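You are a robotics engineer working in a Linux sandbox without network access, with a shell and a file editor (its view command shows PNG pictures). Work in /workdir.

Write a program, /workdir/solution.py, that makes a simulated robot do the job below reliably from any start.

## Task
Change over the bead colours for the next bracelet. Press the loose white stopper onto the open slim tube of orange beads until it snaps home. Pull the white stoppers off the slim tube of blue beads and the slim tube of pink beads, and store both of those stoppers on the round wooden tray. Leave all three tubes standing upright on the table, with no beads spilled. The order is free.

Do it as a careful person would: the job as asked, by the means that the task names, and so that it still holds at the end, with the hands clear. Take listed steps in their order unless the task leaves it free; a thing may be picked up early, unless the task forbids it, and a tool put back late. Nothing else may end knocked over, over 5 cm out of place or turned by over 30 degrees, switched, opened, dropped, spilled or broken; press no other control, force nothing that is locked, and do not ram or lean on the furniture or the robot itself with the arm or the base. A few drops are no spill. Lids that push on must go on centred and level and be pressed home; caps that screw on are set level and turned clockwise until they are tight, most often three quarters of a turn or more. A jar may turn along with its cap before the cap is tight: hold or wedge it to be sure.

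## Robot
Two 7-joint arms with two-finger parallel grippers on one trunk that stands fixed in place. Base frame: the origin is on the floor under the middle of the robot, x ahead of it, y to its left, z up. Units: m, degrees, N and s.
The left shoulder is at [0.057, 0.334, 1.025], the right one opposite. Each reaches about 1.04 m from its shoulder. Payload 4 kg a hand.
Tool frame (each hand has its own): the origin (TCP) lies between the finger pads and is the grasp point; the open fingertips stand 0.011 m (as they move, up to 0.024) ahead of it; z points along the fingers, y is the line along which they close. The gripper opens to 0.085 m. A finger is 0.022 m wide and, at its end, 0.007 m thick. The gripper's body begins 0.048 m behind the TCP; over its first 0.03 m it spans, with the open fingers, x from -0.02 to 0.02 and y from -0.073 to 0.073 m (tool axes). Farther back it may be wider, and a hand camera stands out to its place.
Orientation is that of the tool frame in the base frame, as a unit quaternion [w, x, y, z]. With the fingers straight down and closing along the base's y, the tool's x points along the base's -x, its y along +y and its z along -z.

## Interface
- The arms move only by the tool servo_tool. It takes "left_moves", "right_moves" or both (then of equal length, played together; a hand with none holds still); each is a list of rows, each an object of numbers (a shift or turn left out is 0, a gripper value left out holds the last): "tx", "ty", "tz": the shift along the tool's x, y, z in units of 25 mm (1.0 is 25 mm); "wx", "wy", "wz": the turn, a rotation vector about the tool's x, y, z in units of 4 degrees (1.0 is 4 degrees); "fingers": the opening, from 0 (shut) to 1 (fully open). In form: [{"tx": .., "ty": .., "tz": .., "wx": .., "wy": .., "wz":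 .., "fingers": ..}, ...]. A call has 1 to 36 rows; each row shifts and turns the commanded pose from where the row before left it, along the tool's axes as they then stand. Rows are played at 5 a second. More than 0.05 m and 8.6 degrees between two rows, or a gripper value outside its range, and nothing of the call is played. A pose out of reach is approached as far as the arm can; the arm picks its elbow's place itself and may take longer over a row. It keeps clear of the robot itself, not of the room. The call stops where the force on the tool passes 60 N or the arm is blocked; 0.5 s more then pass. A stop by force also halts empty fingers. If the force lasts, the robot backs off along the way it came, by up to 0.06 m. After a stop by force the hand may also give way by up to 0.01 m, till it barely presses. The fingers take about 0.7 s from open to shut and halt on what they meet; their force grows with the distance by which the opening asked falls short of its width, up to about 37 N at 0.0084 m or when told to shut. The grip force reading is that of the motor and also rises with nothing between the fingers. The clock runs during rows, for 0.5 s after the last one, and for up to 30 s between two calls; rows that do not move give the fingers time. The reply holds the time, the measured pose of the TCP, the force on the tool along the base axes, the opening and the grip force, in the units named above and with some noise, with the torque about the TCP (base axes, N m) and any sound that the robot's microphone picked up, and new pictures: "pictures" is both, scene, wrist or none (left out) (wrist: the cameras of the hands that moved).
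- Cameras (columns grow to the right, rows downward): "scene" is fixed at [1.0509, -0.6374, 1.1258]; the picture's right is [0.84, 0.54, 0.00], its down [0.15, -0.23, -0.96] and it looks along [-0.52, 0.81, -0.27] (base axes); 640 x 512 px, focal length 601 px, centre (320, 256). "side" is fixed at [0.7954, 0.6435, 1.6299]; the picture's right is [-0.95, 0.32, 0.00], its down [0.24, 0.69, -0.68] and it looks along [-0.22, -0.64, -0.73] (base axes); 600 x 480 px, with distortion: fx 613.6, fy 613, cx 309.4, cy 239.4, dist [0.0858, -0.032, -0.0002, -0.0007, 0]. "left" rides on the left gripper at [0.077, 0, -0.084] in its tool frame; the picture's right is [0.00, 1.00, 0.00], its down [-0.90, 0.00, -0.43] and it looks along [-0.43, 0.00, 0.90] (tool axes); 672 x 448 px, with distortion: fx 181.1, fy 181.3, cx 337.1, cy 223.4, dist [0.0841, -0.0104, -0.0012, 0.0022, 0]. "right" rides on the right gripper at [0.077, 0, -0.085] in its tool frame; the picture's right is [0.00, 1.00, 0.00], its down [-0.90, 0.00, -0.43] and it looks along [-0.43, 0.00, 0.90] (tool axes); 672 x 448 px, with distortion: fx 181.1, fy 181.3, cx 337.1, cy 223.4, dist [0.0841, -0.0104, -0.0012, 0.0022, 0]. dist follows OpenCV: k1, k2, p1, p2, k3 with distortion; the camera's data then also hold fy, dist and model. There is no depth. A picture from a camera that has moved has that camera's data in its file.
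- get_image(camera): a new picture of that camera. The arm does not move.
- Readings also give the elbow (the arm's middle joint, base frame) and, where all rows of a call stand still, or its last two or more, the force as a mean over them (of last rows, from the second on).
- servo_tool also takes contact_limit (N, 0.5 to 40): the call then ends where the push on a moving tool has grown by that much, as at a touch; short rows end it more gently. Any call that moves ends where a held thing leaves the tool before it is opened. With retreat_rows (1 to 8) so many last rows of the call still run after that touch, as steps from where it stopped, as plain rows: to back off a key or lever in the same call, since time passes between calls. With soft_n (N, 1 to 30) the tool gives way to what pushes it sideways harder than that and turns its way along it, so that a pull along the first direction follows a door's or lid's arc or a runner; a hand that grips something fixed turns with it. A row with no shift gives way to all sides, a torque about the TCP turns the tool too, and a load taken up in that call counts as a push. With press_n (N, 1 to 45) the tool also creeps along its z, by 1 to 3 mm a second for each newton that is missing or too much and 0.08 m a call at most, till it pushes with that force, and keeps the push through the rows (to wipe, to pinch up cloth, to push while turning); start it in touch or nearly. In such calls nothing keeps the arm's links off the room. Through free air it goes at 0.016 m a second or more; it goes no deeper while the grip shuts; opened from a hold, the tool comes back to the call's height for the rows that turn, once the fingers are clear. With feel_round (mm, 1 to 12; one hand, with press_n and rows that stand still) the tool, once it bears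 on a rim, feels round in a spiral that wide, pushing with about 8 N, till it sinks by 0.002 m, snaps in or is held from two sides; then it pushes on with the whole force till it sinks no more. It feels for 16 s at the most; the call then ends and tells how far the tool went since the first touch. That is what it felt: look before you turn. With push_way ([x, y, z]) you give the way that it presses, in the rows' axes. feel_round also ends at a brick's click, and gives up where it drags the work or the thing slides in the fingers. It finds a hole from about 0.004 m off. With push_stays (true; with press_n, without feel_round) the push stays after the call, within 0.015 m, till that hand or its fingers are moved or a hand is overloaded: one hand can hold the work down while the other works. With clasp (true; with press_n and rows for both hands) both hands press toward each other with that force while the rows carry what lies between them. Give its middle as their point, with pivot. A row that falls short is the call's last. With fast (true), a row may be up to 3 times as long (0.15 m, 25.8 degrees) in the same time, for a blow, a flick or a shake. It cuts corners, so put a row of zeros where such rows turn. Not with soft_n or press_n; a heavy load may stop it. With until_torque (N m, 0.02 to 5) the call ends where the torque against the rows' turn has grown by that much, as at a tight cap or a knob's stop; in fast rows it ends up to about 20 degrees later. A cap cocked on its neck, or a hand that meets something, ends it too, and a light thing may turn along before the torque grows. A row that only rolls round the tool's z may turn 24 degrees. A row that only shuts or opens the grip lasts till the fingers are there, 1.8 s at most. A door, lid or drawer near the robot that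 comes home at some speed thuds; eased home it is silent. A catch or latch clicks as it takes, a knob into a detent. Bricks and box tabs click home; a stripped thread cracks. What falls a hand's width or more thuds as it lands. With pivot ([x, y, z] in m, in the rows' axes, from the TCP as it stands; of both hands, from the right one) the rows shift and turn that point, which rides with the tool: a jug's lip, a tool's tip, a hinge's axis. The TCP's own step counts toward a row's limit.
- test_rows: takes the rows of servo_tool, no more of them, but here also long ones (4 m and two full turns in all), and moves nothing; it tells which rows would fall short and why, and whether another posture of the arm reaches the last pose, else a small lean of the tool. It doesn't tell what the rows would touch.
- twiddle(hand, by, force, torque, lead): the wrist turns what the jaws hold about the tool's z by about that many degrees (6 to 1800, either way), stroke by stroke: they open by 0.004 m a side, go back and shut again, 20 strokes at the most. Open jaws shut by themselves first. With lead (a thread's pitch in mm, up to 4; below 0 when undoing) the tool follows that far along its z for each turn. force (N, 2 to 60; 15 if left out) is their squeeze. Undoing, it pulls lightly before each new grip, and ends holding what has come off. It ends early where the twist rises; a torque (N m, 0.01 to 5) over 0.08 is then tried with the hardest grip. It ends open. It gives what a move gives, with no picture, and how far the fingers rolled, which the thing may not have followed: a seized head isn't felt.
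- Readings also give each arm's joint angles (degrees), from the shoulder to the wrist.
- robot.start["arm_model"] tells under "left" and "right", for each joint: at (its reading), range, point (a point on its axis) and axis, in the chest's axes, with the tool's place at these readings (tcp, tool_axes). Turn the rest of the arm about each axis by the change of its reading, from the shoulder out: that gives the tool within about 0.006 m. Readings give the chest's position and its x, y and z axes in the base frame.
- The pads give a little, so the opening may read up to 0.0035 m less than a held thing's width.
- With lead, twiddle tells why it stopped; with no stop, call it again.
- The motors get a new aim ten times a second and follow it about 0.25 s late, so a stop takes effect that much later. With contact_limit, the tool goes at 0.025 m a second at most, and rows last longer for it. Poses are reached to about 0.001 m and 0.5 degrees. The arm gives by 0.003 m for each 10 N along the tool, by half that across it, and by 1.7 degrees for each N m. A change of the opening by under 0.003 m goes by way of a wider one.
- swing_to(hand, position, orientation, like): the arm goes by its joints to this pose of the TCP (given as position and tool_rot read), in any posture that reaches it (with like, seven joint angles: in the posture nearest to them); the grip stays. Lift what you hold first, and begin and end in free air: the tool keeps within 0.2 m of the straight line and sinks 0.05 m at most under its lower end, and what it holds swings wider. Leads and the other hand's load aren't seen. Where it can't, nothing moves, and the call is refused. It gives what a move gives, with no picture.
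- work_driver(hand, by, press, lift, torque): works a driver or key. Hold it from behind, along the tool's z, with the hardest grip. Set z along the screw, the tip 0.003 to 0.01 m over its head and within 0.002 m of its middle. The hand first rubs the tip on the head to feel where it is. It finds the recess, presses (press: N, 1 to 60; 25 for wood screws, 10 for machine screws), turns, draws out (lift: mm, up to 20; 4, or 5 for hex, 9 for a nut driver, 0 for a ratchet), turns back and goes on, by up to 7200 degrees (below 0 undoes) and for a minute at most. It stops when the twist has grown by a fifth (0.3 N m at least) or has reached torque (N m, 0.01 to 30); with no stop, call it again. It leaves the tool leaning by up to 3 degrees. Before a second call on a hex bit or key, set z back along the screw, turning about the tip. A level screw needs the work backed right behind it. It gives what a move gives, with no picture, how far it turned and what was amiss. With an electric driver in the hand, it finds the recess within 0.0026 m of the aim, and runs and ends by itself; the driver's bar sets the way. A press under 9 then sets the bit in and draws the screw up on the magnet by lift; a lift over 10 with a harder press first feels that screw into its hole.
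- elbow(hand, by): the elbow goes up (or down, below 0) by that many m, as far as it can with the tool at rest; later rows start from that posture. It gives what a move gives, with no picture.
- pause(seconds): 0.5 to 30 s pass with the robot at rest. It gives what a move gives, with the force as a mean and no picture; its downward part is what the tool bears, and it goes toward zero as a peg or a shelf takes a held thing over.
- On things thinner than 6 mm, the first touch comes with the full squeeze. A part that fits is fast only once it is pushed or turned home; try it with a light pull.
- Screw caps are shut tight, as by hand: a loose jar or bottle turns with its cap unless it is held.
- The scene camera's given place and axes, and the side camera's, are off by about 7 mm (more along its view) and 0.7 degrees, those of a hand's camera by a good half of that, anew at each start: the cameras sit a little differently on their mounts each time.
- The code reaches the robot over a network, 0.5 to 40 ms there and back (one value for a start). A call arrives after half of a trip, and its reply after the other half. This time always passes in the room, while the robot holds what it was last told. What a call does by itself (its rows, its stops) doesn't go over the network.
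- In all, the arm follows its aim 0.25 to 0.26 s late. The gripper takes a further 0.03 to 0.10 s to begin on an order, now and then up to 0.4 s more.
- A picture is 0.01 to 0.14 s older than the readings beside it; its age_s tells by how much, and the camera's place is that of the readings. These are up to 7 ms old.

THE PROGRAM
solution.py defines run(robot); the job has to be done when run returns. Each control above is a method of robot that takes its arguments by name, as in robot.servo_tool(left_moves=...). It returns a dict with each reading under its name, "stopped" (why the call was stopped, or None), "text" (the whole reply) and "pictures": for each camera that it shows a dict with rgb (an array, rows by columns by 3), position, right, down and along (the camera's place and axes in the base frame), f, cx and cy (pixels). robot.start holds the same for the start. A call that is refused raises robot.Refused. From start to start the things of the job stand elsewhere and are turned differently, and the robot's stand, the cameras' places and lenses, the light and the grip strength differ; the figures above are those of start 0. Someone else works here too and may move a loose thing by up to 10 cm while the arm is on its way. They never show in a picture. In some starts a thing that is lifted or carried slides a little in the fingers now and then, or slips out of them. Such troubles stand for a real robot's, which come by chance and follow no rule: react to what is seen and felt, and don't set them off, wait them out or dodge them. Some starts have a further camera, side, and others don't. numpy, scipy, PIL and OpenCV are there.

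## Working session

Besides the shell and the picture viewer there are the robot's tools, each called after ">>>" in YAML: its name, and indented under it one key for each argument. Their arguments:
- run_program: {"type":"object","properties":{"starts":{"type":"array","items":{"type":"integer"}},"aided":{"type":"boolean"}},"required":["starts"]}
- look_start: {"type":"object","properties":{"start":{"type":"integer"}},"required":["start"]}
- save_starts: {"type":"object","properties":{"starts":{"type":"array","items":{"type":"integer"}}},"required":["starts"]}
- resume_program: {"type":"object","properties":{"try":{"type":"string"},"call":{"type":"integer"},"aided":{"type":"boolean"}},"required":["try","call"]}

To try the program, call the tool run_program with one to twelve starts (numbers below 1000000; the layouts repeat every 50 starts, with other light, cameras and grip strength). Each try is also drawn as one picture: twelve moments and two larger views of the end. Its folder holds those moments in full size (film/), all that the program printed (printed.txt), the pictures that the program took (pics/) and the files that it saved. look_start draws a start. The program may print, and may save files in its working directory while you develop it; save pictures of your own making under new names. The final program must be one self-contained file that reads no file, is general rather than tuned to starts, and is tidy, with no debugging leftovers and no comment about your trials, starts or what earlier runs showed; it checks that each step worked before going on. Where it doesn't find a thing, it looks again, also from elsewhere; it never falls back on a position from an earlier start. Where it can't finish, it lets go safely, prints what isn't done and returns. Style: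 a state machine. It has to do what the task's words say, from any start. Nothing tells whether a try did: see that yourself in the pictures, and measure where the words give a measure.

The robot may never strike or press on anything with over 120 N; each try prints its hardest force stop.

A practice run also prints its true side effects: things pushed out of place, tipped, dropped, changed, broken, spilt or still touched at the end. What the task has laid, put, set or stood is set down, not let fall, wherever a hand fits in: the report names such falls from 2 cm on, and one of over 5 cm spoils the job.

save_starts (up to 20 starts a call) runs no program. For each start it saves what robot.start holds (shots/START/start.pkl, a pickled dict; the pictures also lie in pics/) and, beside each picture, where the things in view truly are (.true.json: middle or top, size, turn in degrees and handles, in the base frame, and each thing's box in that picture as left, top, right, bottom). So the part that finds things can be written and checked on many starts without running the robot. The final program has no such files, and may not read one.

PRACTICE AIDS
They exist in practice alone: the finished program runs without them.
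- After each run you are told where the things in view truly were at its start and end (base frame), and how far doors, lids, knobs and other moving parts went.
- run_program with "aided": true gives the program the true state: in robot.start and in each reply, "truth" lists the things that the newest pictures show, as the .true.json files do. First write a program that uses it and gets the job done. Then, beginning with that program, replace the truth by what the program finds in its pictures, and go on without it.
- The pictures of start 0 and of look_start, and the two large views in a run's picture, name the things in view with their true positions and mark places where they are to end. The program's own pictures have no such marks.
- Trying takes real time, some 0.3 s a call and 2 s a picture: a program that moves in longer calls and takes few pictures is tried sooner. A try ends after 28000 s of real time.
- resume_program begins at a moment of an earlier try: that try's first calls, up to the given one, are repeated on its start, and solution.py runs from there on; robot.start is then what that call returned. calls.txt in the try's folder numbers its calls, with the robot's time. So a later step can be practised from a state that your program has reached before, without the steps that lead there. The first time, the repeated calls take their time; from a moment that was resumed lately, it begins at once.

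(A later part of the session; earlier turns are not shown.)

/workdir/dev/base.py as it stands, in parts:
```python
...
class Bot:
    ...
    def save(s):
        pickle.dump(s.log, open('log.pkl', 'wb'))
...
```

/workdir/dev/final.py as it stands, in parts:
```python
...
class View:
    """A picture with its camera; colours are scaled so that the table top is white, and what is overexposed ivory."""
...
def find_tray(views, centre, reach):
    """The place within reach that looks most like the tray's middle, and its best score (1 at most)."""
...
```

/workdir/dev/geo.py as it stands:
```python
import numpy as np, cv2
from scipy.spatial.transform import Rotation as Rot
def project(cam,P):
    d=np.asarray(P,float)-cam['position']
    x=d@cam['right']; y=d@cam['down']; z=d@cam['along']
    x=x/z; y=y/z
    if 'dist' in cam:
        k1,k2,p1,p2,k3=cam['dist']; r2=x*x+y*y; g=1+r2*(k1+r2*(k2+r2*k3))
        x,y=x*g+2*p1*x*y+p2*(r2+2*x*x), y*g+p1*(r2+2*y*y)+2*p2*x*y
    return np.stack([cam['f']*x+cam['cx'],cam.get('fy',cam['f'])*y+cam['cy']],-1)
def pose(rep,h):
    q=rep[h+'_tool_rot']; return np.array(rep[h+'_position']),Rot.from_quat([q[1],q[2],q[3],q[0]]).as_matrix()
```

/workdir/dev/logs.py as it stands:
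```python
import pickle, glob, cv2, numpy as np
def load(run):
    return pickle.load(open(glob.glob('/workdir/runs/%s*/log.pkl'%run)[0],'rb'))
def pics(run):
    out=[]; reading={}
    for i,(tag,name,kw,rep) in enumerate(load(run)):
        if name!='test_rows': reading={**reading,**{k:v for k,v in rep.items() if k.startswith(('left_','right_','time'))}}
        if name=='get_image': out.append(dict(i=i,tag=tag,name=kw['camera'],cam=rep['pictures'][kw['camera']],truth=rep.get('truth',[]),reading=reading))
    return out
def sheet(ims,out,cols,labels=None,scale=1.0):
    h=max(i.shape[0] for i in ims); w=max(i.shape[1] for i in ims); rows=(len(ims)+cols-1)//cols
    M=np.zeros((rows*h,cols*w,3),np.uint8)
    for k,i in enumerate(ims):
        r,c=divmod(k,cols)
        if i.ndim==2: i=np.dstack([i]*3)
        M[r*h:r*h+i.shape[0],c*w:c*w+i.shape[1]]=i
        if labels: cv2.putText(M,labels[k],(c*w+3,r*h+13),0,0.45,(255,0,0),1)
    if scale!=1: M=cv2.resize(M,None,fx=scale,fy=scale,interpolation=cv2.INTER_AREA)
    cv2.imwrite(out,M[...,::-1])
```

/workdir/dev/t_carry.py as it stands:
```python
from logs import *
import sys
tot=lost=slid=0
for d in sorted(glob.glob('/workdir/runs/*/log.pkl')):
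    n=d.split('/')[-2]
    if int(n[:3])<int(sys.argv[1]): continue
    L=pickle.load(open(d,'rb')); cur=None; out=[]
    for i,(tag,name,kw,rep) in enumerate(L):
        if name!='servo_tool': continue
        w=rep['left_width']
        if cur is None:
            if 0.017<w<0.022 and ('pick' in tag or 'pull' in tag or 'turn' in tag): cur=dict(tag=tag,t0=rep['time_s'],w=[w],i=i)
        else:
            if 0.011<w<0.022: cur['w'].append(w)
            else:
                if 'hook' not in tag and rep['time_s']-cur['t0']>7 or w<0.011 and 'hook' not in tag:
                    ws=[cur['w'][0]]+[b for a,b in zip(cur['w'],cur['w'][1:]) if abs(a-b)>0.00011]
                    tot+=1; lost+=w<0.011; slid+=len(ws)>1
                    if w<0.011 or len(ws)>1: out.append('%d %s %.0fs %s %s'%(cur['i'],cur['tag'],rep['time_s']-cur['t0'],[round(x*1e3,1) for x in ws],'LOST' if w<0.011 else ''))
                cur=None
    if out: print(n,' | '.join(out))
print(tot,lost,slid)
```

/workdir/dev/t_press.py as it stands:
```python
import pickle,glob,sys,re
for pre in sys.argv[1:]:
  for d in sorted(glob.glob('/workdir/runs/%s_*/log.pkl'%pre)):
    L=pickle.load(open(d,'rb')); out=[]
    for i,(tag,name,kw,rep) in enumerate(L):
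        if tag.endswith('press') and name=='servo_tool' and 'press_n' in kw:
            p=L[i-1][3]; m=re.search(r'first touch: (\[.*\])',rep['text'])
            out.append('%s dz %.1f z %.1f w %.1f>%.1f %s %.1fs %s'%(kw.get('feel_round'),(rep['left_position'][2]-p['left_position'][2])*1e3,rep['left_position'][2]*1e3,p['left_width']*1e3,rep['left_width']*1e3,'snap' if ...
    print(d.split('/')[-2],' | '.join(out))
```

>>> run_program:
  starts: [7,223,1078,536,425,132,34,66,17,38,39,1]

```text
start 7: the program ran to its end; ended at 178 s after 138 calls; force stops 0; side effects: none; picture: runs/023_start7/film.png
truly, at the start (base frame, m): seed bead tube middle [0.764, -0.076, 0.8], turned 153.0 degrees; seed bead tube middle [0.591, -0.164, 0.8], turned -10.0 degrees; round wooden tray middle [0.784, 0.081, 0.766], turned -150.0 degrees; seed bead tube middle [0.627, 0.218, 0.8], turned 157.0 degrees; bead tube stopper middle [0.591, -0.164, 0.842], turned -10.0 degrees; bead tube stopper middle [0.627, 0.218, 0.842], turned 157.0 degrees; bead tube stopper middle [0.57, -0.07, 0.767], turned -90.0 degrees; long beading needle middle [0.752, 0.064, 0.826], turned -153.0 degrees; long beading needle middle [0.752, 0.063, 0.827], turned -152.0 degrees; long beading needle middle [0.755, 0.062, 0.827], turned -153.0 degrees; glue tube cap middle [0.728, 0.091, 0.77], turned -48.0 degrees; small flowered vase middle [0.749, 0.053, 0.789], turned -150.0 degrees; glue tube cap middle [0.745, 0.085, 0.77], turned -48.0 degrees; small glue tube middle [0.757, 0.116, 0.771], turned -48.0 degrees
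truly, at the end (base frame, m): seed bead tube middle [0.764, -0.076, 0.8], turned 152.0 degrees; seed bead tube middle [0.59, -0.163, 0.8], turned -8.0 degrees; round wooden tray middle [0.784, 0.081, 0.766], turned -150.0 degrees; seed bead tube middle [0.627, 0.219, 0.8], turned 157.0 degrees; polished cabochon stone middle [0.725, -0.42, 0.765], turned -90.0 degrees; round medallion blank middle [0.72, -0.505, 0.762], turned -90.0 degrees; polished cabochon stone middle [0.75, -0.46, 0.765], turned -90.0 degrees; resin pendant middle [0.753, 0.449, 0.763], turned -110.0 degrees; resin pendant middle [0.753, 0.356, 0.763], turned -60.0 degrees; resin pendant middle [0.765, 0.402, 0.763], turned -85.0 degrees; brass ring middle [0.74, 0.595, 0.762], turned -90.0 degrees; round medallion blank middle [0.765, -0.54, 0.762], turned -90.0 degrees; silver bangle middle [0.775, 0.535, 0.763], turned -90.0 degrees; kitchen scale tare button middle [0.729, -0.725, 0.779], slid to -0.0 (shut 0.0, open 0.002)
truly, parts that move: round nose pliers handle turns from 0 (shut) to 13 (open) degrees: -0 at the start, -0 to -0 on the way, -0 at the end; spinner switch turns from -20 (shut) to 20 (open) degrees: -20 at the start, -20 to -20 on the way, -20 at the end; kitchen scale tare button slides from 0 (shut) to 2 (open) mm: -0 at the start, -0 to -0 on the way, -0 at the end
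The job is done.
178.2 wake survey find inspect pick hold press scout hold pull store scout hold pull store check

start 223: the program ran to its end; ended at 166 s after 119 calls; force stops 0; side effects: none; picture: runs/023_start223/film.png
truly, at the start (base frame, m): seed bead tube middle [0.844, -0.222, 0.8], turned -104.0 degrees; seed bead tube middle [0.632, 0.19, 0.8], turned -118.0 degrees; round wooden tray middle [0.834, 0.081, 0.766], turned -150.0 degrees; seed bead tube middle [0.657, 0.027, 0.8], turned -111.0 degrees; bead tube stopper middle [0.632, 0.19, 0.842], turned -118.0 degrees; bead tube stopper middle [0.657, 0.027, 0.842], turned -111.0 degrees; long beading needle middle [0.801, 0.064, 0.826], turned -153.0 degrees; long beading needle middle [0.802, 0.064, 0.826], turned -153.0 degrees; long beading needle middle [0.805, 0.062, 0.827], turned -153.0 degrees; bead tube stopper middle [0.62, -0.07, 0.767], turned -90.0 degrees; glue tube cap middle [0.778, 0.091, 0.77], turned -48.0 degrees; glue tube cap middle [0.795, 0.085, 0.77], turned -48.0 degrees; small glue tube middle [0.807, 0.116, 0.771], turned -48.0 degrees; small flowered vase middle [0.799, 0.053, 0.789], turned -150.0 degrees; small glue tube middle [0.823, 0.11, 0.769], turned -48.0 degrees; resin pendant middle [0.803, 0.356, 0.763], turned -60.0 degrees
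truly, at the end (base frame, m): seed bead tube middle [0.843, -0.221, 0.8], turned -102.0 degrees; seed bead tube middle [0.634, 0.191, 0.8], turned -117.0 degrees; round wooden tray middle [0.834, 0.081, 0.766], turned -150.0 degrees; seed bead tube middle [0.658, 0.028, 0.8], turned -111.0 degrees; polished cabochon stone middle [0.775, -0.42, 0.765], turned -90.0 degrees; round medallion blank middle [0.77, -0.505, 0.762], turned -90.0 degrees; polished cabochon stone middle [0.8, -0.46, 0.765], turned -90.0 degrees; resin pendant middle [0.803, 0.449, 0.763], turned -110.0 degrees; resin pendant middle [0.803, 0.356, 0.763], turned -60.0 degrees; resin pendant middle [0.815, 0.402, 0.763], turned -85.0 degrees; brass ring middle [0.79, 0.595, 0.762], turned -90.0 degrees; round medallion blank middle [0.815, -0.54, 0.762], turned -90.0 degrees; silver bangle middle [0.825, 0.535, 0.763], turned -90.0 degrees
truly, parts that move: tool drawer slides from 0 (shut) to 320 (open) mm: 0 at the start, 0 to 0 on the way, 0 at the end; round nose pliers handle turns from 0 (shut) to 13 (open) degrees: -0 at the start, -0 to -0 on the way, -0 at the end
The job is done.
166.3 wake survey find inspect pick hold press scout hold pull store scout hold pull store check

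start 1078: the program ran to its end; ended at 160 s after 122 calls; force stops 0; side effects: none; picture: runs/023_start1078/film.png
truly, at the start (base frame, m): seed bead tube middle [0.54, -0.103, 0.8], turned -103.0 degrees; seed bead tube middle [0.562, 0.122, 0.8], turned -154.0 degrees; round wooden tray middle [0.884, 0.031, 0.766], turned -150.0 degrees; seed bead tube middle [0.756, 0.228, 0.8], turned -6.0 degrees; bead tube stopper middle [0.562, 0.122, 0.842], turned -154.0 degrees; bead tube stopper middle [0.67, -0.12, 0.767], turned -90.0 degrees; bead tube stopper middle [0.756, 0.228, 0.842], turned -6.0 degrees
truly, at the end (base frame, m): seed bead tube middle [0.54, -0.103, 0.8], turned -103.0 degrees; seed bead tube middle [0.564, 0.121, 0.8], turned -153.0 degrees; round wooden tray middle [0.884, 0.031, 0.766], turned -150.0 degrees; seed bead tube middle [0.756, 0.229, 0.8], turned -5.0 degrees; bead tube stopper middle [0.54, -0.103, 0.842], turned -88.0 degrees; polished cabochon stone middle [0.825, -0.47, 0.765], turned -90.0 degrees; round medallion blank middle [0.82, -0.555, 0.762], turned -90.0 degrees
truly, parts that move: tool drawer slides from 0 (shut) to 320 (open) mm: 0 at the start, 0 to 0 on the way, 0 at the end; round nose pliers handle turns from 0 (shut) to 13 (open) degrees: -0 at the start, -0 to -0 on the way, -0 at the end
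The job is done.
160.3 wake survey find inspect pick hold press scout hold pull store scout hold pull store check

start 536: the program ran to its end; ended at 202 s after 144 calls; force stops 0; side effects: none; picture: runs/023_start536/film.png
truly, at the start (base frame, m): seed bead tube middle [0.835, -0.215, 0.8], turned -3.0 degrees; seed bead tube middle [0.769, 0.217, 0.8], turned 11.0 degrees; round wooden tray middle [0.834, 0.031, 0.766], turned -150.0 degrees; seed bead tube middle [0.61, 0.04, 0.8], turned -133.0 degrees; bead tube stopper middle [0.61, 0.04, 0.842], turned -133.0 degrees; bead tube stopper middle [0.769, 0.217, 0.842], turned 11.0 degrees
truly, at the end (base frame, m): seed bead tube middle [0.834, -0.216, 0.8], turned -4.0 degrees; seed bead tube middle [0.771, 0.217, 0.8], turned 11.0 degrees; round wooden tray middle [0.834, 0.031, 0.766], turned -150.0 degrees; seed bead tube middle [0.611, 0.04, 0.8], turned -133.0 degrees; polished cabochon stone middle [0.775, -0.47, 0.765], turned -90.0 degrees; round medallion blank middle [0.77, -0.555, 0.762], turned -90.0 degrees; resin pendant middle [0.803, 0.399, 0.763], turned -110.0 degrees; brass ring middle [0.79, 0.545, 0.762], turned -90.0 degrees; polished cabochon stone middle [0.8, -0.51, 0.765], turned -90.0 degrees; resin pendant middle [0.815, 0.352, 0.763], turned -85.0 degrees; silver bangle middle [0.825, 0.485, 0.763], turned -90.0 degrees; resin pendant middle [0.803, 0.306, 0.763], turned -60.0 degrees; round medallion blank middle [0.815, -0.59, 0.762], turned -90.0 degrees; measuring jug middle [0.825, 0.655, 0.832], turned 95.0 degrees
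truly, parts that move: tool drawer slides from 0 (shut) to 320 (open) mm: 0 at the start, 0 to 0 on the way, 0 at the end; round nose pliers handle turns from 0 (shut) to 13 (open) degrees: -0 at the start, -0 to -0 on the way, -0 at the end; spinner switch turns from -20 (shut) to 20 (open) degrees: -20 at the start, -20 to -20 on the way, -20 at the end
HOLD: stopped in row 7 (left hand): the held thing left the tool; the commanded pose is now the measured one
The job is done.
202.0 wake survey find inspect pick recover survey find inspect pick hold press scout hold pull store scout hold pull store check

start 425: the program ran to its end; ended at 181 s after 136 calls; force stops 0; side effects: none; picture: runs/023_start425/film.png
truly, at the start (base frame, m): seed bead tube middle [0.658, -0.008, 0.8], turned -169.0 degrees; seed bead tube middle [0.762, 0.01, 0.8], turned 150.0 degrees; round wooden tray middle [0.884, 0.031, 0.766], turned -150.0 degrees; seed bead tube middle [0.63, 0.043, 0.8], turned -17.0 degrees; bead tube stopper middle [0.63, 0.043, 0.842], turned -17.0 degrees; bead tube stopper middle [0.67, -0.12, 0.767], turned -90.0 degrees; bead tube stopper middle [0.762, 0.01, 0.842], turned 150.0 degrees
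truly, at the end (base frame, m): seed bead tube middle [0.656, -0.008, 0.8], turned -167.0 degrees; seed bead tube middle [0.76, 0.011, 0.8], turned 148.0 degrees; round wooden tray middle [0.884, 0.031, 0.766], turned -150.0 degrees; seed bead tube middle [0.631, 0.042, 0.8], turned -20.0 degrees; polished cabochon stone middle [0.825, -0.47, 0.765], turned -90.0 degrees; round medallion blank middle [0.82, -0.555, 0.762], turned -90.0 degrees
truly, parts that move: tool drawer slides from 0 (shut) to 320 (open) mm: 0 at the start, 0 to 0 on the way, 0 at the end; round nose pliers handle turns from 0 (shut) to 13 (open) degrees: -0 at the start, -0 to -0 on the way, -0 at the end
The job is done.
181.4 wake survey find inspect pick hold press scout hold pull store scout hold pull store check

start 132: the program ran to its end; ended at 175 s after 133 calls; force stops 0; side effects: none; picture: runs/023_start132/film.png
truly, at the start (base frame, m): seed bead tube middle [0.566, -0.346, 0.8], turned -52.0 degrees; seed bead tube middle [0.638, 0.21, 0.8], turned -46.0 degrees; round wooden tray middle [0.834, 0.031, 0.766], turned -150.0 degrees; seed bead tube middle [0.631, 0.039, 0.8], turned -122.0 degrees; bead tube stopper middle [0.631, 0.039, 0.842], turned -122.0 degrees; bead tube stopper middle [0.638, 0.21, 0.842], turned -46.0 degrees; bead tube stopper middle [0.62, -0.12, 0.767], turned -90.0 degrees
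truly, at the end (base frame, m): seed bead tube middle [0.565, -0.346, 0.8], turned -52.0 degrees; seed bead tube middle [0.638, 0.212, 0.8], turned -45.0 degrees; round wooden tray middle [0.834, 0.031, 0.766], turned -150.0 degrees; seed bead tube middle [0.63, 0.04, 0.8], turned -121.0 degrees; bead tube stopper middle [0.565, -0.346, 0.842], turned -103.0 degrees; polished cabochon stone middle [0.775, -0.47, 0.765], turned -90.0 degrees; round medallion blank middle [0.77, -0.555, 0.762], turned -90.0 degrees; polished cabochon stone middle [0.8, -0.51, 0.765], turned -90.0 degrees; brass ring middle [0.79, 0.545, 0.762], turned -90.0 degrees; resin pendant middle [0.803, 0.399, 0.763], turned -110.0 degrees; resin pendant middle [0.815, 0.352, 0.763], turned -85.0 degrees; silver bangle middle [0.825, 0.485, 0.763], turned -90.0 degrees; resin pendant middle [0.803, 0.306, 0.763], turned -60.0 degrees; round medallion blank middle [0.815, -0.59, 0.762], turned -90.0 degrees; measuring jug middle [0.825, 0.655, 0.832], turned 95.0 degrees
truly, parts that move: tool drawer slides from 0 (shut) to 320 (open) mm: 0 at the start, 0 to 0 on the way, 0 at the end; round nose pliers handle turns from 0 (shut) to 13 (open) degrees: -0 at the start, -0 to -0 on the way, -0 at the end; packing drawer slides from 0 (shut) to 320 (open) mm: 0 at the start, 0 to 0 on the way, 0 at the end
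The job is done.
175.4 wake survey find inspect pick hold press scout hold pull store scout hold pull store check

start 34: the program ran to its end; ended at 194 s after 145 calls; force stops 0; side effects: none; picture: runs/023_start34/film.png
truly, at the start (base frame, m): seed bead tube middle [0.719, -0.142, 0.8], turned 59.0 degrees; seed bead tube middle [0.468, 0.106, 0.8], turned -83.0 degrees; round wooden tray middle [0.784, 0.031, 0.766], turned -150.0 degrees; seed bead tube middle [0.495, 0.008, 0.8], turned 54.0 degrees; bead tube stopper middle [0.468, 0.106, 0.842], turned -83.0 degrees; bead tube stopper middle [0.57, -0.12, 0.767], turned -90.0 degrees; bead tube stopper middle [0.495, 0.008, 0.842], turned 54.0 degrees; long beading needle middle [0.752, 0.013, 0.827], turned -152.0 degrees; long beading needle middle [0.751, 0.014, 0.826], turned -153.0 degrees; long beading needle middle [0.752, 0.014, 0.826], turned -153.0 degrees; long beading needle middle [0.755, 0.012, 0.827], turned -153.0 degrees; small flowered vase middle [0.749, 0.003, 0.789], turned -150.0 degrees; polished cabochon stone middle [0.725, -0.47, 0.765], turned -90.0 degrees; glue tube cap middle [0.728, 0.041, 0.77], turned -48.0 degrees; glue tube cap middle [0.745, 0.035, 0.77], turned -48.0 degrees
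truly, at the end (base frame, m): seed bead tube middle [0.717, -0.142, 0.8], turned 61.0 degrees; seed bead tube middle [0.469, 0.106, 0.8], turned -83.0 degrees; round wooden tray middle [0.784, 0.031, 0.766], turned -150.0 degrees; seed bead tube middle [0.496, 0.008, 0.8], turned 53.0 degrees; polished cabochon stone middle [0.725, -0.47, 0.765], turned -90.0 degrees; round medallion blank middle [0.72, -0.555, 0.762], turned -90.0 degrees; resin pendant middle [0.753, 0.399, 0.763], turned -110.0 degrees; brass ring middle [0.74, 0.545, 0.762], turned -90.0 degrees; polished cabochon stone middle [0.75, -0.51, 0.765], turned -90.0 degrees; silver bangle middle [0.775, 0.485, 0.763], turned -90.0 degrees; resin pendant middle [0.765, 0.352, 0.763], turned -85.0 degrees; resin pendant middle [0.753, 0.306, 0.763], turned -60.0 degrees; measuring jug middle [0.775, 0.655, 0.832], turned 95.0 degrees; round medallion blank middle [0.765, -0.59, 0.762], turned -90.0 degrees; bead tube stopper middle [0.717, -0.142, 0.842], turned -81.0 degrees
truly, parts that move: round nose pliers handle turns from 0 (shut) to 13 (open) degrees: -0 at the start, -0 to -0 on the way, -0 at the end; tool drawer slides from 0 (shut) to 320 (open) mm: 0 at the start, 0 to 0 on the way, 0 at the end
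WITHDRAW: stopped in row 4 (left hand): the held thing left the tool; the commanded pose is now the measured one
The job is done.
193.8 wake survey find inspect pick recover survey find inspect pick hold press scout hold pull store scout hold pull store check

start 66: the program ran to its end; ended at 211 s after 171 calls; force stops 0; side effects: none; picture: runs/023_start66/film.png
truly, at the start (base frame, m): seed bead tube middle [0.8, -0.049, 0.8], turned 64.0 degrees; seed bead tube middle [0.582, 0.237, 0.8], turned 27.0 degrees; round wooden tray middle [0.884, 0.081, 0.766], turned -150.0 degrees; seed bead tube middle [0.643, 0.415, 0.8], turned -2.0 degrees; bead tube stopper middle [0.582, 0.237, 0.842], turned 27.0 degrees; bead tube stopper middle [0.643, 0.415, 0.842], turned -2.0 degrees; bead tube stopper middle [0.67, -0.07, 0.767], turned -90.0 degrees
truly, at the end (base frame, m): seed bead tube middle [0.798, -0.049, 0.8], turned 63.0 degrees; seed bead tube middle [0.582, 0.239, 0.8], turned 28.0 degrees; round wooden tray middle [0.885, 0.081, 0.766], turned -150.0 degrees; seed bead tube middle [0.644, 0.415, 0.8], turned -1.0 degrees; round medallion blank middle [0.82, -0.505, 0.762], turned -90.0 degrees; polished cabochon stone middle [0.825, -0.42, 0.765], turned -90.0 degrees
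truly, parts that move: tool drawer slides from 0 (shut) to 320 (open) mm: 0 at the start, 0 to 0 on the way, 0 at the end; round nose pliers handle turns from 0 (shut) to 13 (open) degrees: -0 at the start, -0 to -0 on the way, -0 at the end; spinner switch turns from -20 (shut) to 20 (open) degrees: -20 at the start, -20 to -20 on the way, -20 at the end
STORE: stopped in row 13 (left hand): the held thing left the tool; the commanded pose is now the measured one
STORE: the tray has been moved
The job is done.
211.0 wake survey find inspect pick hold press scout hold pull recover survey find scout inspect pick recover survey scout store scout hold pull store check

start 17: the program ran to its end; ended at 166 s after 126 calls; force stops 0; side effects: none; picture: runs/023_start17/film.png
truly, at the start (base frame, m): seed bead tube middle [0.823, -0.146, 0.8], turned 67.0 degrees; seed bead tube middle [0.685, -0.106, 0.8], turned 133.0 degrees; round wooden tray middle [0.784, 0.081, 0.766], turned -150.0 degrees; seed bead tube middle [0.473, 0.201, 0.8], turned -93.0 degrees; bead tube stopper middle [0.473, 0.201, 0.842], turned -93.0 degrees; long beading needle middle [0.751, 0.064, 0.826], turned -153.0 degrees; long beading needle middle [0.752, 0.064, 0.826], turned -153.0 degrees; long beading needle middle [0.752, 0.063, 0.827], turned -152.0 degrees; long beading needle middle [0.755, 0.062, 0.827], turned -153.0 degrees; glue tube cap middle [0.728, 0.091, 0.77], turned -48.0 degrees; bead tube stopper middle [0.685, -0.106, 0.842], turned 133.0 degrees; bead tube stopper middle [0.57, -0.07, 0.767], turned -90.0 degrees; small glue tube middle [0.757, 0.116, 0.771], turned -48.0 degrees; glue tube cap middle [0.745, 0.085, 0.77], turned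 -48.0 degrees; small flowered vase middle [0.749, 0.053, 0.789], turned -150.0 degrees; small glue tube middle [0.773, 0.11, 0.769], turned -48.0 degrees
truly, at the end (base frame, m): seed bead tube middle [0.824, -0.146, 0.8], turned 67.0 degrees; seed bead tube middle [0.687, -0.107, 0.8], turned 131.0 degrees; round wooden tray middle [0.784, 0.081, 0.766], turned -150.0 degrees; seed bead tube middle [0.475, 0.201, 0.8], turned -94.0 degrees; polished cabochon stone middle [0.725, -0.42, 0.765], turned -90.0 degrees; round medallion blank middle [0.72, -0.505, 0.762], turned -90.0 degrees; polished cabochon stone middle [0.75, -0.46, 0.765], turned -90.0 degrees; resin pendant middle [0.753, 0.449, 0.763], turned -110.0 degrees; resin pendant middle [0.753, 0.356, 0.763], turned -60.0 degrees; resin pendant middle [0.765, 0.402, 0.763], turned -85.0 degrees; brass ring middle [0.74, 0.595, 0.762], turned -90.0 degrees; round medallion blank middle [0.765, -0.54, 0.762], turned -90.0 degrees; silver bangle middle [0.775, 0.535, 0.763], turned -90.0 degrees; measuring jug middle [0.775, 0.705, 0.832], turned 95.0 degrees; kitchen scale tare button middle [0.729, -0.725, 0.779], slid to -0.0 (shut 0.0, open 0.002)
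truly, parts that move: round nose pliers handle turns from 0 (shut) to 13 (open) degrees: -0 at the start, -0 to -0 on the way, -0 at the end; kitchen scale tare button slides from 0 (shut) to 2 (open) mm: -0 at the start, -0 to -0 on the way, -0 at the end
The job is done.
165.8 wake survey find inspect pick hold press scout hold pull store scout hold pull store check

start 38: the program ran to its end; ended at 164 s after 120 calls; force stops 0; side effects: none; picture: runs/023_start38/film.png
truly, at the start (base frame, m): seed bead tube middle [0.59, 0.006, 0.8], turned -115.0 degrees; seed bead tube middle [0.506, 0.09, 0.8], turned -108.0 degrees; round wooden tray middle [0.834, -0.019, 0.766], turned -150.0 degrees; seed bead tube middle [0.494, 0.207, 0.8], turned -129.0 degrees; bead tube stopper middle [0.494, 0.207, 0.842], turned -129.0 degrees; bead tube stopper middle [0.506, 0.09, 0.842], turned -108.0 degrees; bead tube stopper middle [0.62, -0.17, 0.767], turned -90.0 degrees; resin pendant middle [0.803, 0.256, 0.763], turned -60.0 degrees; resin pendant middle [0.803, 0.349, 0.763], turned -110.0 degrees; resin pendant middle [0.815, 0.302, 0.763], turned -85.0 degrees; tool drawer middle [0.689, 0.27, 0.641], slid to 0.0 (shut 0.0, open 0.32); silver bangle middle [0.825, 0.435, 0.763], turned -90.0 degrees
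truly, at the end (base frame, m): seed bead tube middle [0.588, 0.007, 0.8], turned -114.0 degrees; seed bead tube middle [0.505, 0.091, 0.8], turned -107.0 degrees; round wooden tray middle [0.834, -0.019, 0.766], turned -150.0 degrees; seed bead tube middle [0.495, 0.209, 0.8], turned -130.0 degrees; polished cabochon stone middle [0.775, -0.52, 0.765], turned -90.0 degrees; brass ring middle [0.79, 0.495, 0.762], turned -90.0 degrees; round medallion blank middle [0.77, -0.605, 0.762], turned -90.0 degrees; resin pendant middle [0.803, 0.349, 0.763], turned -110.0 degrees; polished cabochon stone middle [0.8, -0.56, 0.765], turned -90.0 degrees; silver bangle middle [0.825, 0.435, 0.763], turned -90.0 degrees; resin pendant middle [0.815, 0.302, 0.763], turned -85.0 degrees
truly, parts that move: tool drawer slides from 0 (shut) to 320 (open) mm: 0 at the start, 0 to 0 on the way, 0 at the end; round nose pliers handle turns from 0 (shut) to 13 (open) degrees: -0 at the start, -0 to -0 on the way, -0 at the end
The job is done.
163.9 wake survey find inspect pick hold press scout hold pull store scout hold pull store check

start 39: the program ran to its end; ended at 221 s after 163 calls; force stops 0; side effects: none; picture: runs/023_start39/film.png
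truly, at the start (base frame, m): seed bead tube middle [0.567, -0.011, 0.8], turned 97.0 degrees; seed bead tube middle [0.688, 0.106, 0.8], turned 122.0 degrees; round wooden tray middle [0.884, 0.031, 0.766], turned -150.0 degrees; seed bead tube middle [0.639, 0.059, 0.8], turned 59.0 degrees; bead tube stopper middle [0.639, 0.059, 0.842], turned 59.0 degrees; bead tube stopper middle [0.688, 0.106, 0.842], turned 122.0 degrees; bead tube stopper middle [0.67, -0.12, 0.767], turned -90.0 degrees
truly, at the end (base frame, m): seed bead tube middle [0.565, -0.035, 0.8], turned 94.0 degrees; seed bead tube middle [0.688, 0.106, 0.8], turned 122.0 degrees; round wooden tray middle [0.884, 0.031, 0.766], turned -150.0 degrees; seed bead tube middle [0.614, 0.06, 0.8], turned 60.0 degrees; polished cabochon stone middle [0.825, -0.47, 0.765], turned -90.0 degrees; round medallion blank middle [0.82, -0.555, 0.762], turned -90.0 degrees
truly, parts that move: tool drawer slides from 0 (shut) to 320 (open) mm: 0 at the start, 0 to 0 on the way, 0 at the end; round nose pliers handle turns from 0 (shut) to 13 (open) degrees: -0 at the start, -0 to -0 on the way, -0 at the end
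The job is done.
221.4 wake survey find inspect pick hold press scout shift survey scout hold pull store scout shift survey scout hold pull store check

start 1: the program ran to its end; ended at 167 s after 127 calls; force stops 0; side effects: none; picture: runs/023_start1/film.png
truly, at the start (base frame, m): seed bead tube middle [0.57, -0.052, 0.8], turned 150.0 degrees; seed bead tube middle [0.574, 0.027, 0.8], turned -119.0 degrees; round wooden tray middle [0.834, 0.031, 0.766], turned -150.0 degrees; seed bead tube middle [0.771, 0.241, 0.8], turned 51.0 degrees; bead tube stopper middle [0.574, 0.027, 0.842], turned -119.0 degrees; bead tube stopper middle [0.62, -0.12, 0.767], turned -90.0 degrees; bead tube stopper middle [0.771, 0.241, 0.842], turned 51.0 degrees; resin pendant middle [0.803, 0.306, 0.763], turned -60.0 degrees
truly, at the end (base frame, m): seed bead tube middle [0.57, -0.052, 0.8], turned 150.0 degrees; seed bead tube middle [0.575, 0.028, 0.8], turned -119.0 degrees; round wooden tray middle [0.834, 0.031, 0.766], turned -150.0 degrees; seed bead tube middle [0.773, 0.24, 0.8], turned 52.0 degrees; polished cabochon stone middle [0.775, -0.47, 0.765], turned -90.0 degrees; round medallion blank middle [0.77, -0.555, 0.762], turned -90.0 degrees; brass ring middle [0.79, 0.545, 0.762], turned -90.0 degrees; resin pendant middle [0.803, 0.399, 0.763], turned -110.0 degrees; polished cabochon stone middle [0.8, -0.51, 0.765], turned -90.0 degrees; resin pendant middle [0.815, 0.352, 0.763], turned -85.0 degrees; silver bangle middle [0.825, 0.485, 0.763], turned -90.0 degrees; resin pendant middle [0.803, 0.306, 0.763], turned -60.0 degrees; bead tube stopper middle [0.57, -0.052, 0.842], turned -130.0 degrees; round medallion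 blank middle [0.815, -0.59, 0.762], turned -90.0 degrees; measuring jug middle [0.825, 0.655, 0.832], turned 95.0 degrees
truly, parts that move: tool drawer slides from 0 (shut) to 320 (open) mm: 0 at the start, 0 to 0 on the way, 0 at the end; round nose pliers handle turns from 0 (shut) to 13 (open) degrees: -0 at the start, -0 to -0 on the way, -0 at the end; spinner switch turns from -20 (shut) to 20 (open) degrees: -20 at the start, -20 to -20 on the way, -20 at the end
The job is done.
166.9 wake survey find inspect pick hold press scout hold pull store scout hold pull store check
```

```bash
cd /workdir/dev; export OMP_NUM_THREADS=1; cat > t_pull.py <<'E'
import pickle,glob,sys
for pre in sys.argv[1:]:
  for d in sorted(glob.glob('/workdir/runs/%s_*/log.pkl'%pre)):
    L=pickle.load(open(d,'rb')); out=[]
    for i,(tag,name,kw,rep) in enumerate(L):
        if tag.endswith('pull') and name=='servo_tool' and kw.get('contact_limit',0)>6:
            p=L[i-1][3]; n=L[i+1][3]
            out.append('R %.1f>%.1f g%.0f L %.1f>%.1f>%.1f g%.0f Fz %.1f/%.1f>%.1f dzR %.1f %s %s'%(p['right_width']*1e3,rep['right_width']*1e3,rep['right_gripper_force'],p['left_width']*1e3,rep['left_width']*1e3,n.get('left_width',0)*1e3,p['left_gripper_force'],rep['left_force'][2],p['right_force'][2],rep['right_force'][2],(rep['right_position'][2]-p['right_position'][2])*1e3,'pop' if 'pop' in rep['text'] else '---',(rep['stopped'] or '')[:30]))
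    print(d.split('/')[-2][4:],' | '.join(out))
E
python t_pull.py 023; python t_press.py 023; python t_carry.py 23; python audit.py 023; cut -c1-220 ../runs/023_start66/notes.txt | tail -32; cat /tmp/rand11.txt | cut -c1-600
```

```text
start1 R 17.9>17.9 g32 L 20.6>19.9>19.9 g9 Fz 0.3/5.7>5.0 dzR 0.0 pop  | R 17.8>17.8 g32 L 20.0>20.0>20.0 g9 Fz -1.1/3.4>2.5 dzR 0.0 pop 
start1078 R 18.2>18.2 g35 L 20.3>20.3>20.3 g10 Fz 0.2/6.2>6.7 dzR 0.1 pop  | R 18.2>18.2 g35 L 20.4>20.4>20.1 g10 Fz -0.4/3.2>2.5 dzR -0.1 pop 
start132 R 18.8>18.8 g21 L 19.9>19.9>19.9 g8 Fz 0.3/3.8>5.0 dzR 0.0 pop  | R 18.8>18.8 g21 L 19.8>19.8>19.8 g7 Fz -0.2/4.8>3.8 dzR -0.1 pop 
start17 R 17.9>17.4 g45 L 20.3>20.3>20.3 g13 Fz 0.4/6.3>7.1 dzR -0.1 pop  | R 17.3>17.3 g45 L 20.6>20.6>20.6 g13 Fz -0.2/7.0>5.6 dzR 0.0 pop 
start223 R 17.7>17.7 g30 L 19.8>19.8>19.8 g11 Fz 0.6/3.3>4.1 dzR 0.2 pop  | R 18.3>18.3 g30 L 19.9>19.9>19.9 g11 Fz 0.2/5.8>4.4 dzR -0.1 pop 
start34 R 19.0>19.0 g21 L 20.6>20.6>20.6 g7 Fz -0.5/5.8>4.9 dzR -0.1 pop  | R 17.8>17.8 g20 L 20.0>20.0>20.2 g7 Fz 0.0/7.7>7.3 dzR 0.0 pop 
start38 R 18.3>18.3 g37 L 20.6>20.6>20.6 g7 Fz -1.0/7.3>5.9 dzR -0.1 pop  | R 18.0>18.0 g36 L 20.0>20.0>20.0 g6 Fz -0.5/5.7>4.9 dzR -0.1 pop 
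start39 R 17.6>17.6 g40 L 20.0>20.0>20.0 g12 Fz 0.7/4.4>4.5 dzR 0.0 pop  | R 18.1>18.1 g40 L 20.3>20.3>20.0 g10 Fz -0.1/5.3>5.1 dzR -0.1 pop 
start425 R 17.9>17.9 g22 L 20.3>20.3>20.3 g7 Fz -0.9/4.3>4.7 dzR 0.0 pop  | R 17.6>17.6 g22 L 19.9>19.9>19.9 g6 Fz -0.2/5.9>6.1 dzR 0.0 pop 
start536 R 18.4>18.4 g41 L 20.3>20.3>20.3 g12 Fz 0.2/4.2>3.1 dzR 0.0 pop  | R 18.4>18.4 g40 L 20.3>20.3>20.1 g14 Fz -0.1/5.9>6.0 dzR 0.0 pop 
start66 R 18.5>18.5 g33 L 20.6>19.8>19.8 g9 Fz -0.5/4.8>4.3 dzR 0.0 pop  | R 18.4>18.4 g33 L 20.1>20.1>20.1 g12 Fz 0.4/3.6>3.2 dzR 0.0 pop 
start7 R 18.0>18.0 g44 L 20.6>20.6>20.6 g12 Fz 0.6/8.1>7.7 dzR -0.2 pop  | R 18.7>18.7 g43 L 20.7>20.7>20.7 g12 Fz -0.6/4.0>3.4 dzR -0.1 pop 
023_start1 4 dz -11.0 z 859.1 w 20.1>20.1 snap 4.8s [0.4, -0.5, -1.2]
023_start1078 4 dz -5.8 z 863.9 w 19.4>19.4 snap 3.4s [-0.7, 0.7, -1.2]
023_start132 4 dz -8.9 z 861.0 w 19.4>19.4 snap 10.1s [-4.0, 3.9, -5.4]
023_start17 4 dz -10.3 z 858.3 w 20.2>20.2 snap 7.0s [-0.7, 3.6, -4.8]
023_start223 4 dz -9.5 z 859.9 w 20.0>20.0 snap 6.9s [-3.5, -0.2, -4.9]
023_start34 4 dz -8.9 z 862.9 w 20.2>20.2 snap 3.0s [0.3, 1.2, -4.6]
023_start38 4 dz -11.4 z 859.4 w 20.5>20.0 snap 5.7s [-2.7, -0.7, -4.9]
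023_start39 4 dz -11.2 z 861.3 w 19.9>19.9 snap 3.9s [-0.5, -0.1, -1.1]
023_start425 4 dz -9.1 z 864.6 w 19.8>19.1 snap 6.4s [-4.2, 1.1, -5.7]
023_start536 4 dz -9.0 z 861.8 w 19.2>19.2 snap 9.5s [0.1, -5.0, -4.7]
023_start66 4 dz -11.7 z 860.1 w 20.2>20.2 snap 2.9s [-0.5, -0.2, -1.1]
023_start7 4 dz -11.0 z 860.3 w 20.0>20.0 snap 8.6s [1.2, 0.7, -1.3]
023_start1 54 blue pull 23s [20.6, 19.9] 
023_start1078 19 orange pick 20s [20.1, 19.4]  | 93 pink pull 22s [20.4, 20.1] 
023_start132 25 orange pick 27s [19.8, 19.4] 
023_start17 55 blue pull 22s [20.3, 20.1] 
023_start34 19 orange pick 3s [19.7, 19.3] LOST | 77 blue pull 24s [20.6, 19.9]  | 114 pink pull 21s [20.0, 20.2] 
023_start38 19 orange pick 22s [20.5, 20.0]  | 53 blue pull 21s [20.6, 19.9] 
023_start39 19 orange pick 20s [20.1, 19.9]  | 135 pink pull 21s [20.3, 20.0] 
023_start425 21 orange pick 27s [19.9, 19.1] 
023_start536 19 orange pick 5s [20.5] LOST | 43 orange pick 26s [20.0, 19.2]  | 113 pink pull 23s [20.3, 20.1] 
023_start66 57 blue pull 13s [20.6, 19.8] LOST
39 3 16
22 32.2 choose -> HOLD Stance(hold=((70.0), 70.0), pinch=((-40.0), (55.0))) (cpu 0.0)
33 43.1 hold -> PRESS [ 0.7983 -0.0484] w 0.0185 (cpu 0.2)
36    47.7 ['the left tool went since the first touch: [-0.0005, -0.0002, -0.0011]', 'heard: snap', 'stopped in row 6 (left hand): it sank and bears again, or is held from two sides']
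38 50.8 press -> WITHDRAW  (cpu 0.0)
45 59.6 scout -> CHOOSE  (cpu 1.3)
45 59.6 choose -> HOLD Stance(hold=((60.0), 70.0), pinch=((-60.0), 55.0)) (cpu 0.1)
55 72.1 hold -> PULL [0.5804 0.2368] w 0.0185 (cpu 0.2)
59    79.0 ['heard: pop']
60 79.9 pull -> WITHDRAW Grip(hand='left', lean=(55.0), width=0.0206, level=True, head=([-0.0052,  0.    ,  0.0162])) (cpu 0.0)
66    89.5 ['heard: thud', 'stopped in row 13 (left hand): the held thing left the tool; the commanded pose ']
66   !! store stopped in row 13 (left hand): the held thing left the tool; the commanded pose is now the measured one
67 91.4 recover -> SURVEY  (cpu 0.0)
71 94.2 survey -> CHOOSE {'p': ([0.6423, 0.4128]), 'o': ([ 0.7997, -0.0491]), 'b': ([0.5808, 0.2369])} tray [0.8765 0.0825] vase [0.8558 0.0517] edge 0.520 (cpu 0.9)
75 96.1 find -> CHOOSE [0.706 0.204] rest 47 114 margin 0.67 (cpu 2.4)
79 101.8 scout -> CHOOSE  (cpu 1.3)
79 101.8 choose -> INSPECT Grasp(hand='left', heading=(-70.0), pick=45.0, put=45.0, z=0.762) (cpu 0.1)
85 107.1 inspect -> PICK [0.7057 0.2087] rest 47 105 margin 2.29 (cpu 0.7)
89 112.9 pick -> WITHDRAW Grip(hand='left', lean=(45.0), width=0.0199, level=False, head=([-0.0091,  0.    ,  0.0187])) (cpu 0.0)
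96   !! store the tray has been moved
96 118.8 recover -> SURVEY  (cpu 0.0)
101 123.3 survey -> CHOOSE {'p': ([0.64 , 0.404]), 'o': ([ 0.7985, -0.0495]), 'b': ([0.5798, 0.2336])} tray [0.8795 0.0825] vase [0.8531 0.0518] edge 0.520 (cpu 0.8)
105 129.0 scout -> CHOOSE  (cpu 1.2)
114    139.9 ['stopped in row 9 (left hand): the force on the tool changed by as much as was as']
121 148.0 store -> CHOOSE  (cpu 0.4)
124 149.1 scout -> CHOOSE  (cpu 0.8)
124 149.1 choose -> HOLD Stance(hold=((30.0), 70.0), pinch=((-80.0), 55.0)) (cpu 0.0)
134 162.6 hold -> PULL [0.6423 0.4134] w 0.0184 (cpu 0.2)
139    169.8 ['heard: pop']
140 170.5 pull -> WITHDRAW Grip(hand='left', lean=(55.0), width=0.0201, level=True, head=([-0.0053,  0.    ,  0.0187])) (cpu 0.0)
154    193.1 ['stopped in row 11 (left hand): the force on the tool changed by as much as was a']
160 199.9 store -> CHOOSE  (cpu 0.3)
172 211.0 check -> DONE  (cpu 0.9)
spacing [np.float64(0.079), np.float64(0.058), np.float64(0.068)] [np.float64(0.036), np.float64(0.05), np.float64(0.057)] [np.float64(0.13), np.float64(0.124), np.float64(0.129)]
Giving up on the orange tube's stopper: no room at its tube
212 ['FAIL'] [0.884 0.081] {'orange': array([ 0.893, -0.069]), 'blue': array([ 0.803, -0.099]), 'pink': array([0.71 , 0.323])}
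Giving up on the orange tube's stopper: no room at its tube
237 ['FAIL'] [0.884 0.081] {'orange': array([ 0.876, -0.051]), 'blue': array([ 0.772, -0.118]), 'pink': array([0.555, 0.314])}
318 ['shift', "NOROUTE {'left': array([  0.697,   0.184,   0.94 , -50.   ,  42.   ]), 'right': array([ 0.46, -0.45,  0.99, 30.  , 42.  ])} -> {'left': array([  0.506,   0.059,   0.94 , -90.   ,  55.   ]), 'right': array([ 0.413,  0.013,  0.94 , 20.   , 70.   ])} gap 0.039", "NOROUTE {'left': array([  0.506,   0.059,   0.94 , -90.   ,  55.   ]), 'right': array([ 0.413,  0.013,  0.94 , 20.   , 70.   ])} -> {'left': array([  0.776,   0.138,   0.94 , -51.   ,  52.   ]), 'right': array([ 0.46, -0.45,  0.99, 30.  , 42.  ])} gap 0.589"] [0.784 0.081] {'orange': array([ 0.537, -0.024]), 'blue': array(
bad 2 shifts 98
```

View /workdir/dev/m1.png

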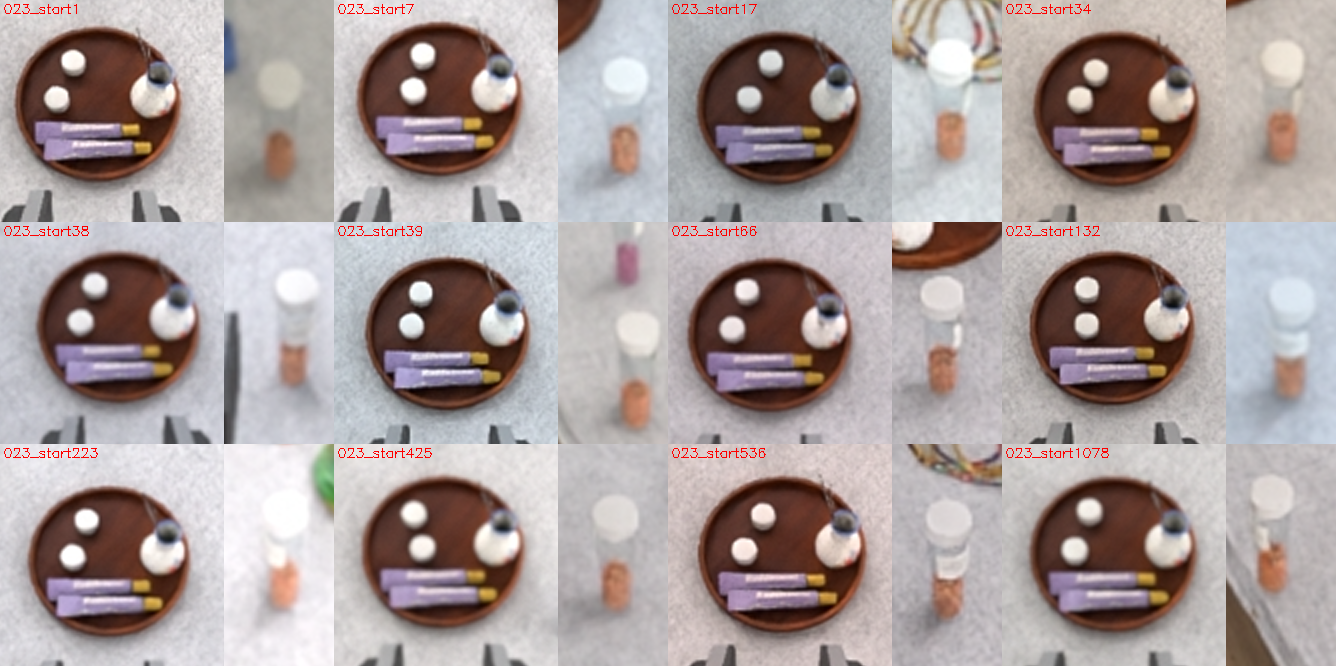

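```bash
cd /workdir/dev; export OMP_NUM_THREADS=1; cat v4_tray.py; cat env.py; python - <<'E'
from env import *
exec(open('/workdir/dev/final.py').read())
L=pickle.load(open('/workdir/runs/023_start66/log.pkl','rb'))
V=[View(L[i][3]['pictures'][L[i][2]['camera']]) for i in (94,95)]
for vs in ([V[0]],[V[1]],V):
    print(find_tray(vs,np.array([.883,.082]),.13),find_tray(vs,np.array([.883,.082]),.015))
from PIL import Image
Image.fromarray(np.hstack([L[i][3]['pictures'][L[i][2]['camera']]['rgb'] for i in (94,95)])).save('m2.png')
E
```

```text
# ------------------------------------------------------------------ finding the tray and what else is about

def brown(view):
    """Where a picture shows the tray's dark, reddish wood."""
    red, green, blue = np.moveaxis(view.rgb, 2, 0)
    return ((red < 0.68) & (red - green > 0.07) & (np.abs(green - blue) < 0.75 * (red - green))).astype(np.float32)


def find_tray(views, centre, reach):
    """The place within reach that looks most like the tray's middle, and its best score (1 at most)."""
    woods = [brown(view) for view in views]
    radii = TRAY_R + np.array([-0.012, -0.007, -0.002, 0.002, 0.007, 0.012])
    circles = radii[:, None, None] * unit(np.linspace(0, 360, 24, endpoint=False))
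    for step in (0.01, 0.0015):
        places = grid_round(centre, reach, step)
        points = at_height(places, TABLE + 0.009)[:, None, None] + circles
        scores = np.array([pick(wood, view.project(points)).mean(-1) @ np.sign(TRAY_R - radii) / 3
                           for view, wood in zip(views, woods)])
        best = (scores ** 3).sum(0).argmax()
        centre, reach = places[best], 0.02
    return centre, scores[:, best].max()


def whiteness(view, xy, height, radius):
    """The share of a ball of that radius over each place that shows as white."""
    white = ((view.grey > 0.7) & (np.ptp(view.rgb, axis=2) < 0.13)).astype(np.float32)
    points = at_height(xy, TABLE + height)
    outer, inner = round_about(view, white, points, radius, 12), round_about(view, white, points, radius / 2)
    return (outer.mean(1) + inner.mean(1)) / 2


def find_vase(views, tray):
    """Where the white vase stands in the tray, or None."""
    places = grid_round(tray, TRAY_R - 0.022, 0.002)
    shares = np.mean([whiteness(view, places, 0.022, 0.015) for view in views], 0)
    return places[shares >= shares.max() - 0.05].mean(0) if shares.max() > 0.5 else None


def tray_contents(view, tray, vase):
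    """The cells of the tray's floor that are covered, and the places of the stoppers among them."""
    cells = grid_round(tray, TRAY_R - 0.009, 0.003)
    points = at_height(cells, TABLE + 0.011)
    covered = (pick(brown(view), view.project(points)) < 0.3) & (pick(view.grey, view.project(points)) > 0.45)
    shares = whiteness(view, cells, 0.012, 0.006)
    for height in np.linspace(0.02, 0.07, 4) if vase is not None else ():
        shares *= rod_distance(at_height(vase, TABLE + height)[None], view.position[None], points)[:, 0] > 0.021
    stoppers = []
    while shares.max() > 0.85:
        patch = np.linalg.norm(cells - cells[shares.argmax()], axis=1) < 0.014
        stoppers.append(cells[patch & (shares > 0.85)].mean(0))
        shares[np.linalg.norm(cells - stoppers[-1], axis=1) < 0.014] = 0
    return cells[covered], stoppers


def table_map(views, known):
    """A tree of the cells that are not bare table, leaving out those round known places; and the near edge's x."""
    cells = np.dstack(np.meshgrid(np.arange(0.25, 1.2, 0.006), np.arange(-0.7, 0.7, 0.006), indexing="ij"))
    points = at_height(cells, TABLE + 0.003)
    bare = np.any([pick(pale(view), view.project(points)) > 0.5 for view in views], 0)
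    first = np.argmax(bare[:, np.abs(cells[0, :, 1]) < 0.3].mean(1) > 0.7)
    for xy in known:
        bare |= np.linalg.norm(cells - xy, axis=-1) < 0.022
    bare[:first] = False
    return cKDTree(cells[~bare]), cells[first, 0, 0]


def shows_stopper(view, xy):
    """Whether the top of a tube has the warm white of a stopper."""
    places = at_height(grid_round(xy, 0.005, 0.0025), MOUTH + 0.007)
    within = round_about(view, view.rgb, places, 0.004, 6)
    warmth = within[..., 0] - within[..., 2] + 0.08 * (within.mean(2) - 1)
    white = (np.ptp(within, axis=2).max(1) < 0.12) & (within.min((1, 2)) > 0.6)
    return np.any(white & (np.median(warmth, axis=1) > 0.015))
from logs import *
from geo import pose as toolpose
import time, json, sys
PIX=0.0; PAD_IN=0.0015; PAD_OUT=0.0075
def use(*names):
    src=''.join(open('/workdir/dev/%s.py'%n).read() for n in names)
    return compile(src,'+'.join(names),'exec')
np.set_printoptions(precision=1,suppress=True,linewidth=200)
def allruns(pat='*'):
    return [d.split('/')[-2] for d in sorted(glob.glob('/workdir/runs/%s/log.pkl'%pat)) if int(d.split('/')[-2][:3])>=6]
LAY=json.load(open('/workdir/dev/layouts.json'))
_cache={}
def views(run,G):
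    """pictures of a run with calibrated View objects and the true tube places"""
    import os
    P=pics(run); off={}
    for p in P:
        if p['name'] in ('left','right') and p['name'] not in off:
            t,R=toolpose(p['reading'],p['name']); off[p['name']]=G['camera_offset'](p['cam'],t,R,p['reading'][p['name']+'_width'])
    lay=LAY[str(int(run.split('start')[1])%50)]; tubes={c:np.array(lay['tubes'][c[0]]) for c in G['COLOURS']}; tray=np.array(lay['tray'][:2])
    for p in P:
        p['view']=G['View'](p['cam'],off.get(p['name'],np.zeros(3)))
        for t in p['truth']:
            if t['name']=='seed bead tube':
                c=min(tubes,key=lambda c:np.linalg.norm(tubes[c]-t['centre'][:2])); tubes={**tubes,c:np.array(t['centre'][:2])}
            if t['name']=='round wooden tray': tray=np.array(t['centre'][:2])
        p['tubes']=tubes; p['tray']=tray; p['run']=run
        p['stoppers']=[(np.array(t['centre']),t['tilt']) for t in p['truth'] if t['name']=='bead tube stopper']
    return P
def crop(view,P,half,S,img=None):
    u=view.project(np.array(P,float)); x0,y0=int(round(u[0]))-half,int(round(u[1]))-half
    img=(view.rgb*190).clip(0,255).astype(np.uint8) if img is None else img
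    M=np.float32([[S,0,-(x0-.5)*S-.5],[0,S,-(y0-.5)*S-.5]])
    im=cv2.warpAffine(img,M,(2*half*S,2*half*S),flags=cv2.INTER_CUBIC)
    def mark(pts,col=(255,0,0),r=1):
        for q in view.project(np.array(pts,float)).reshape(-1,2): cv2.circle(im,tuple(int(round(v)) for v in M@[q[0],q[1],1]),r,col,-1)
    return im,mark
(array([0.9, 0.1]), np.float64(0.3397081096967061)) (array([0.9, 0.1]), np.float64(0.33359103071658563))
(array([0.9, 0.1]), np.float64(0.5696614620586237)) (array([0.9, 0.1]), np.float64(0.5696614508827528))
(array([0.9, 0.1]), np.float64(0.5696614620586237)) (array([0.9, 0.1]), np.float64(0.4124077657858531))
```

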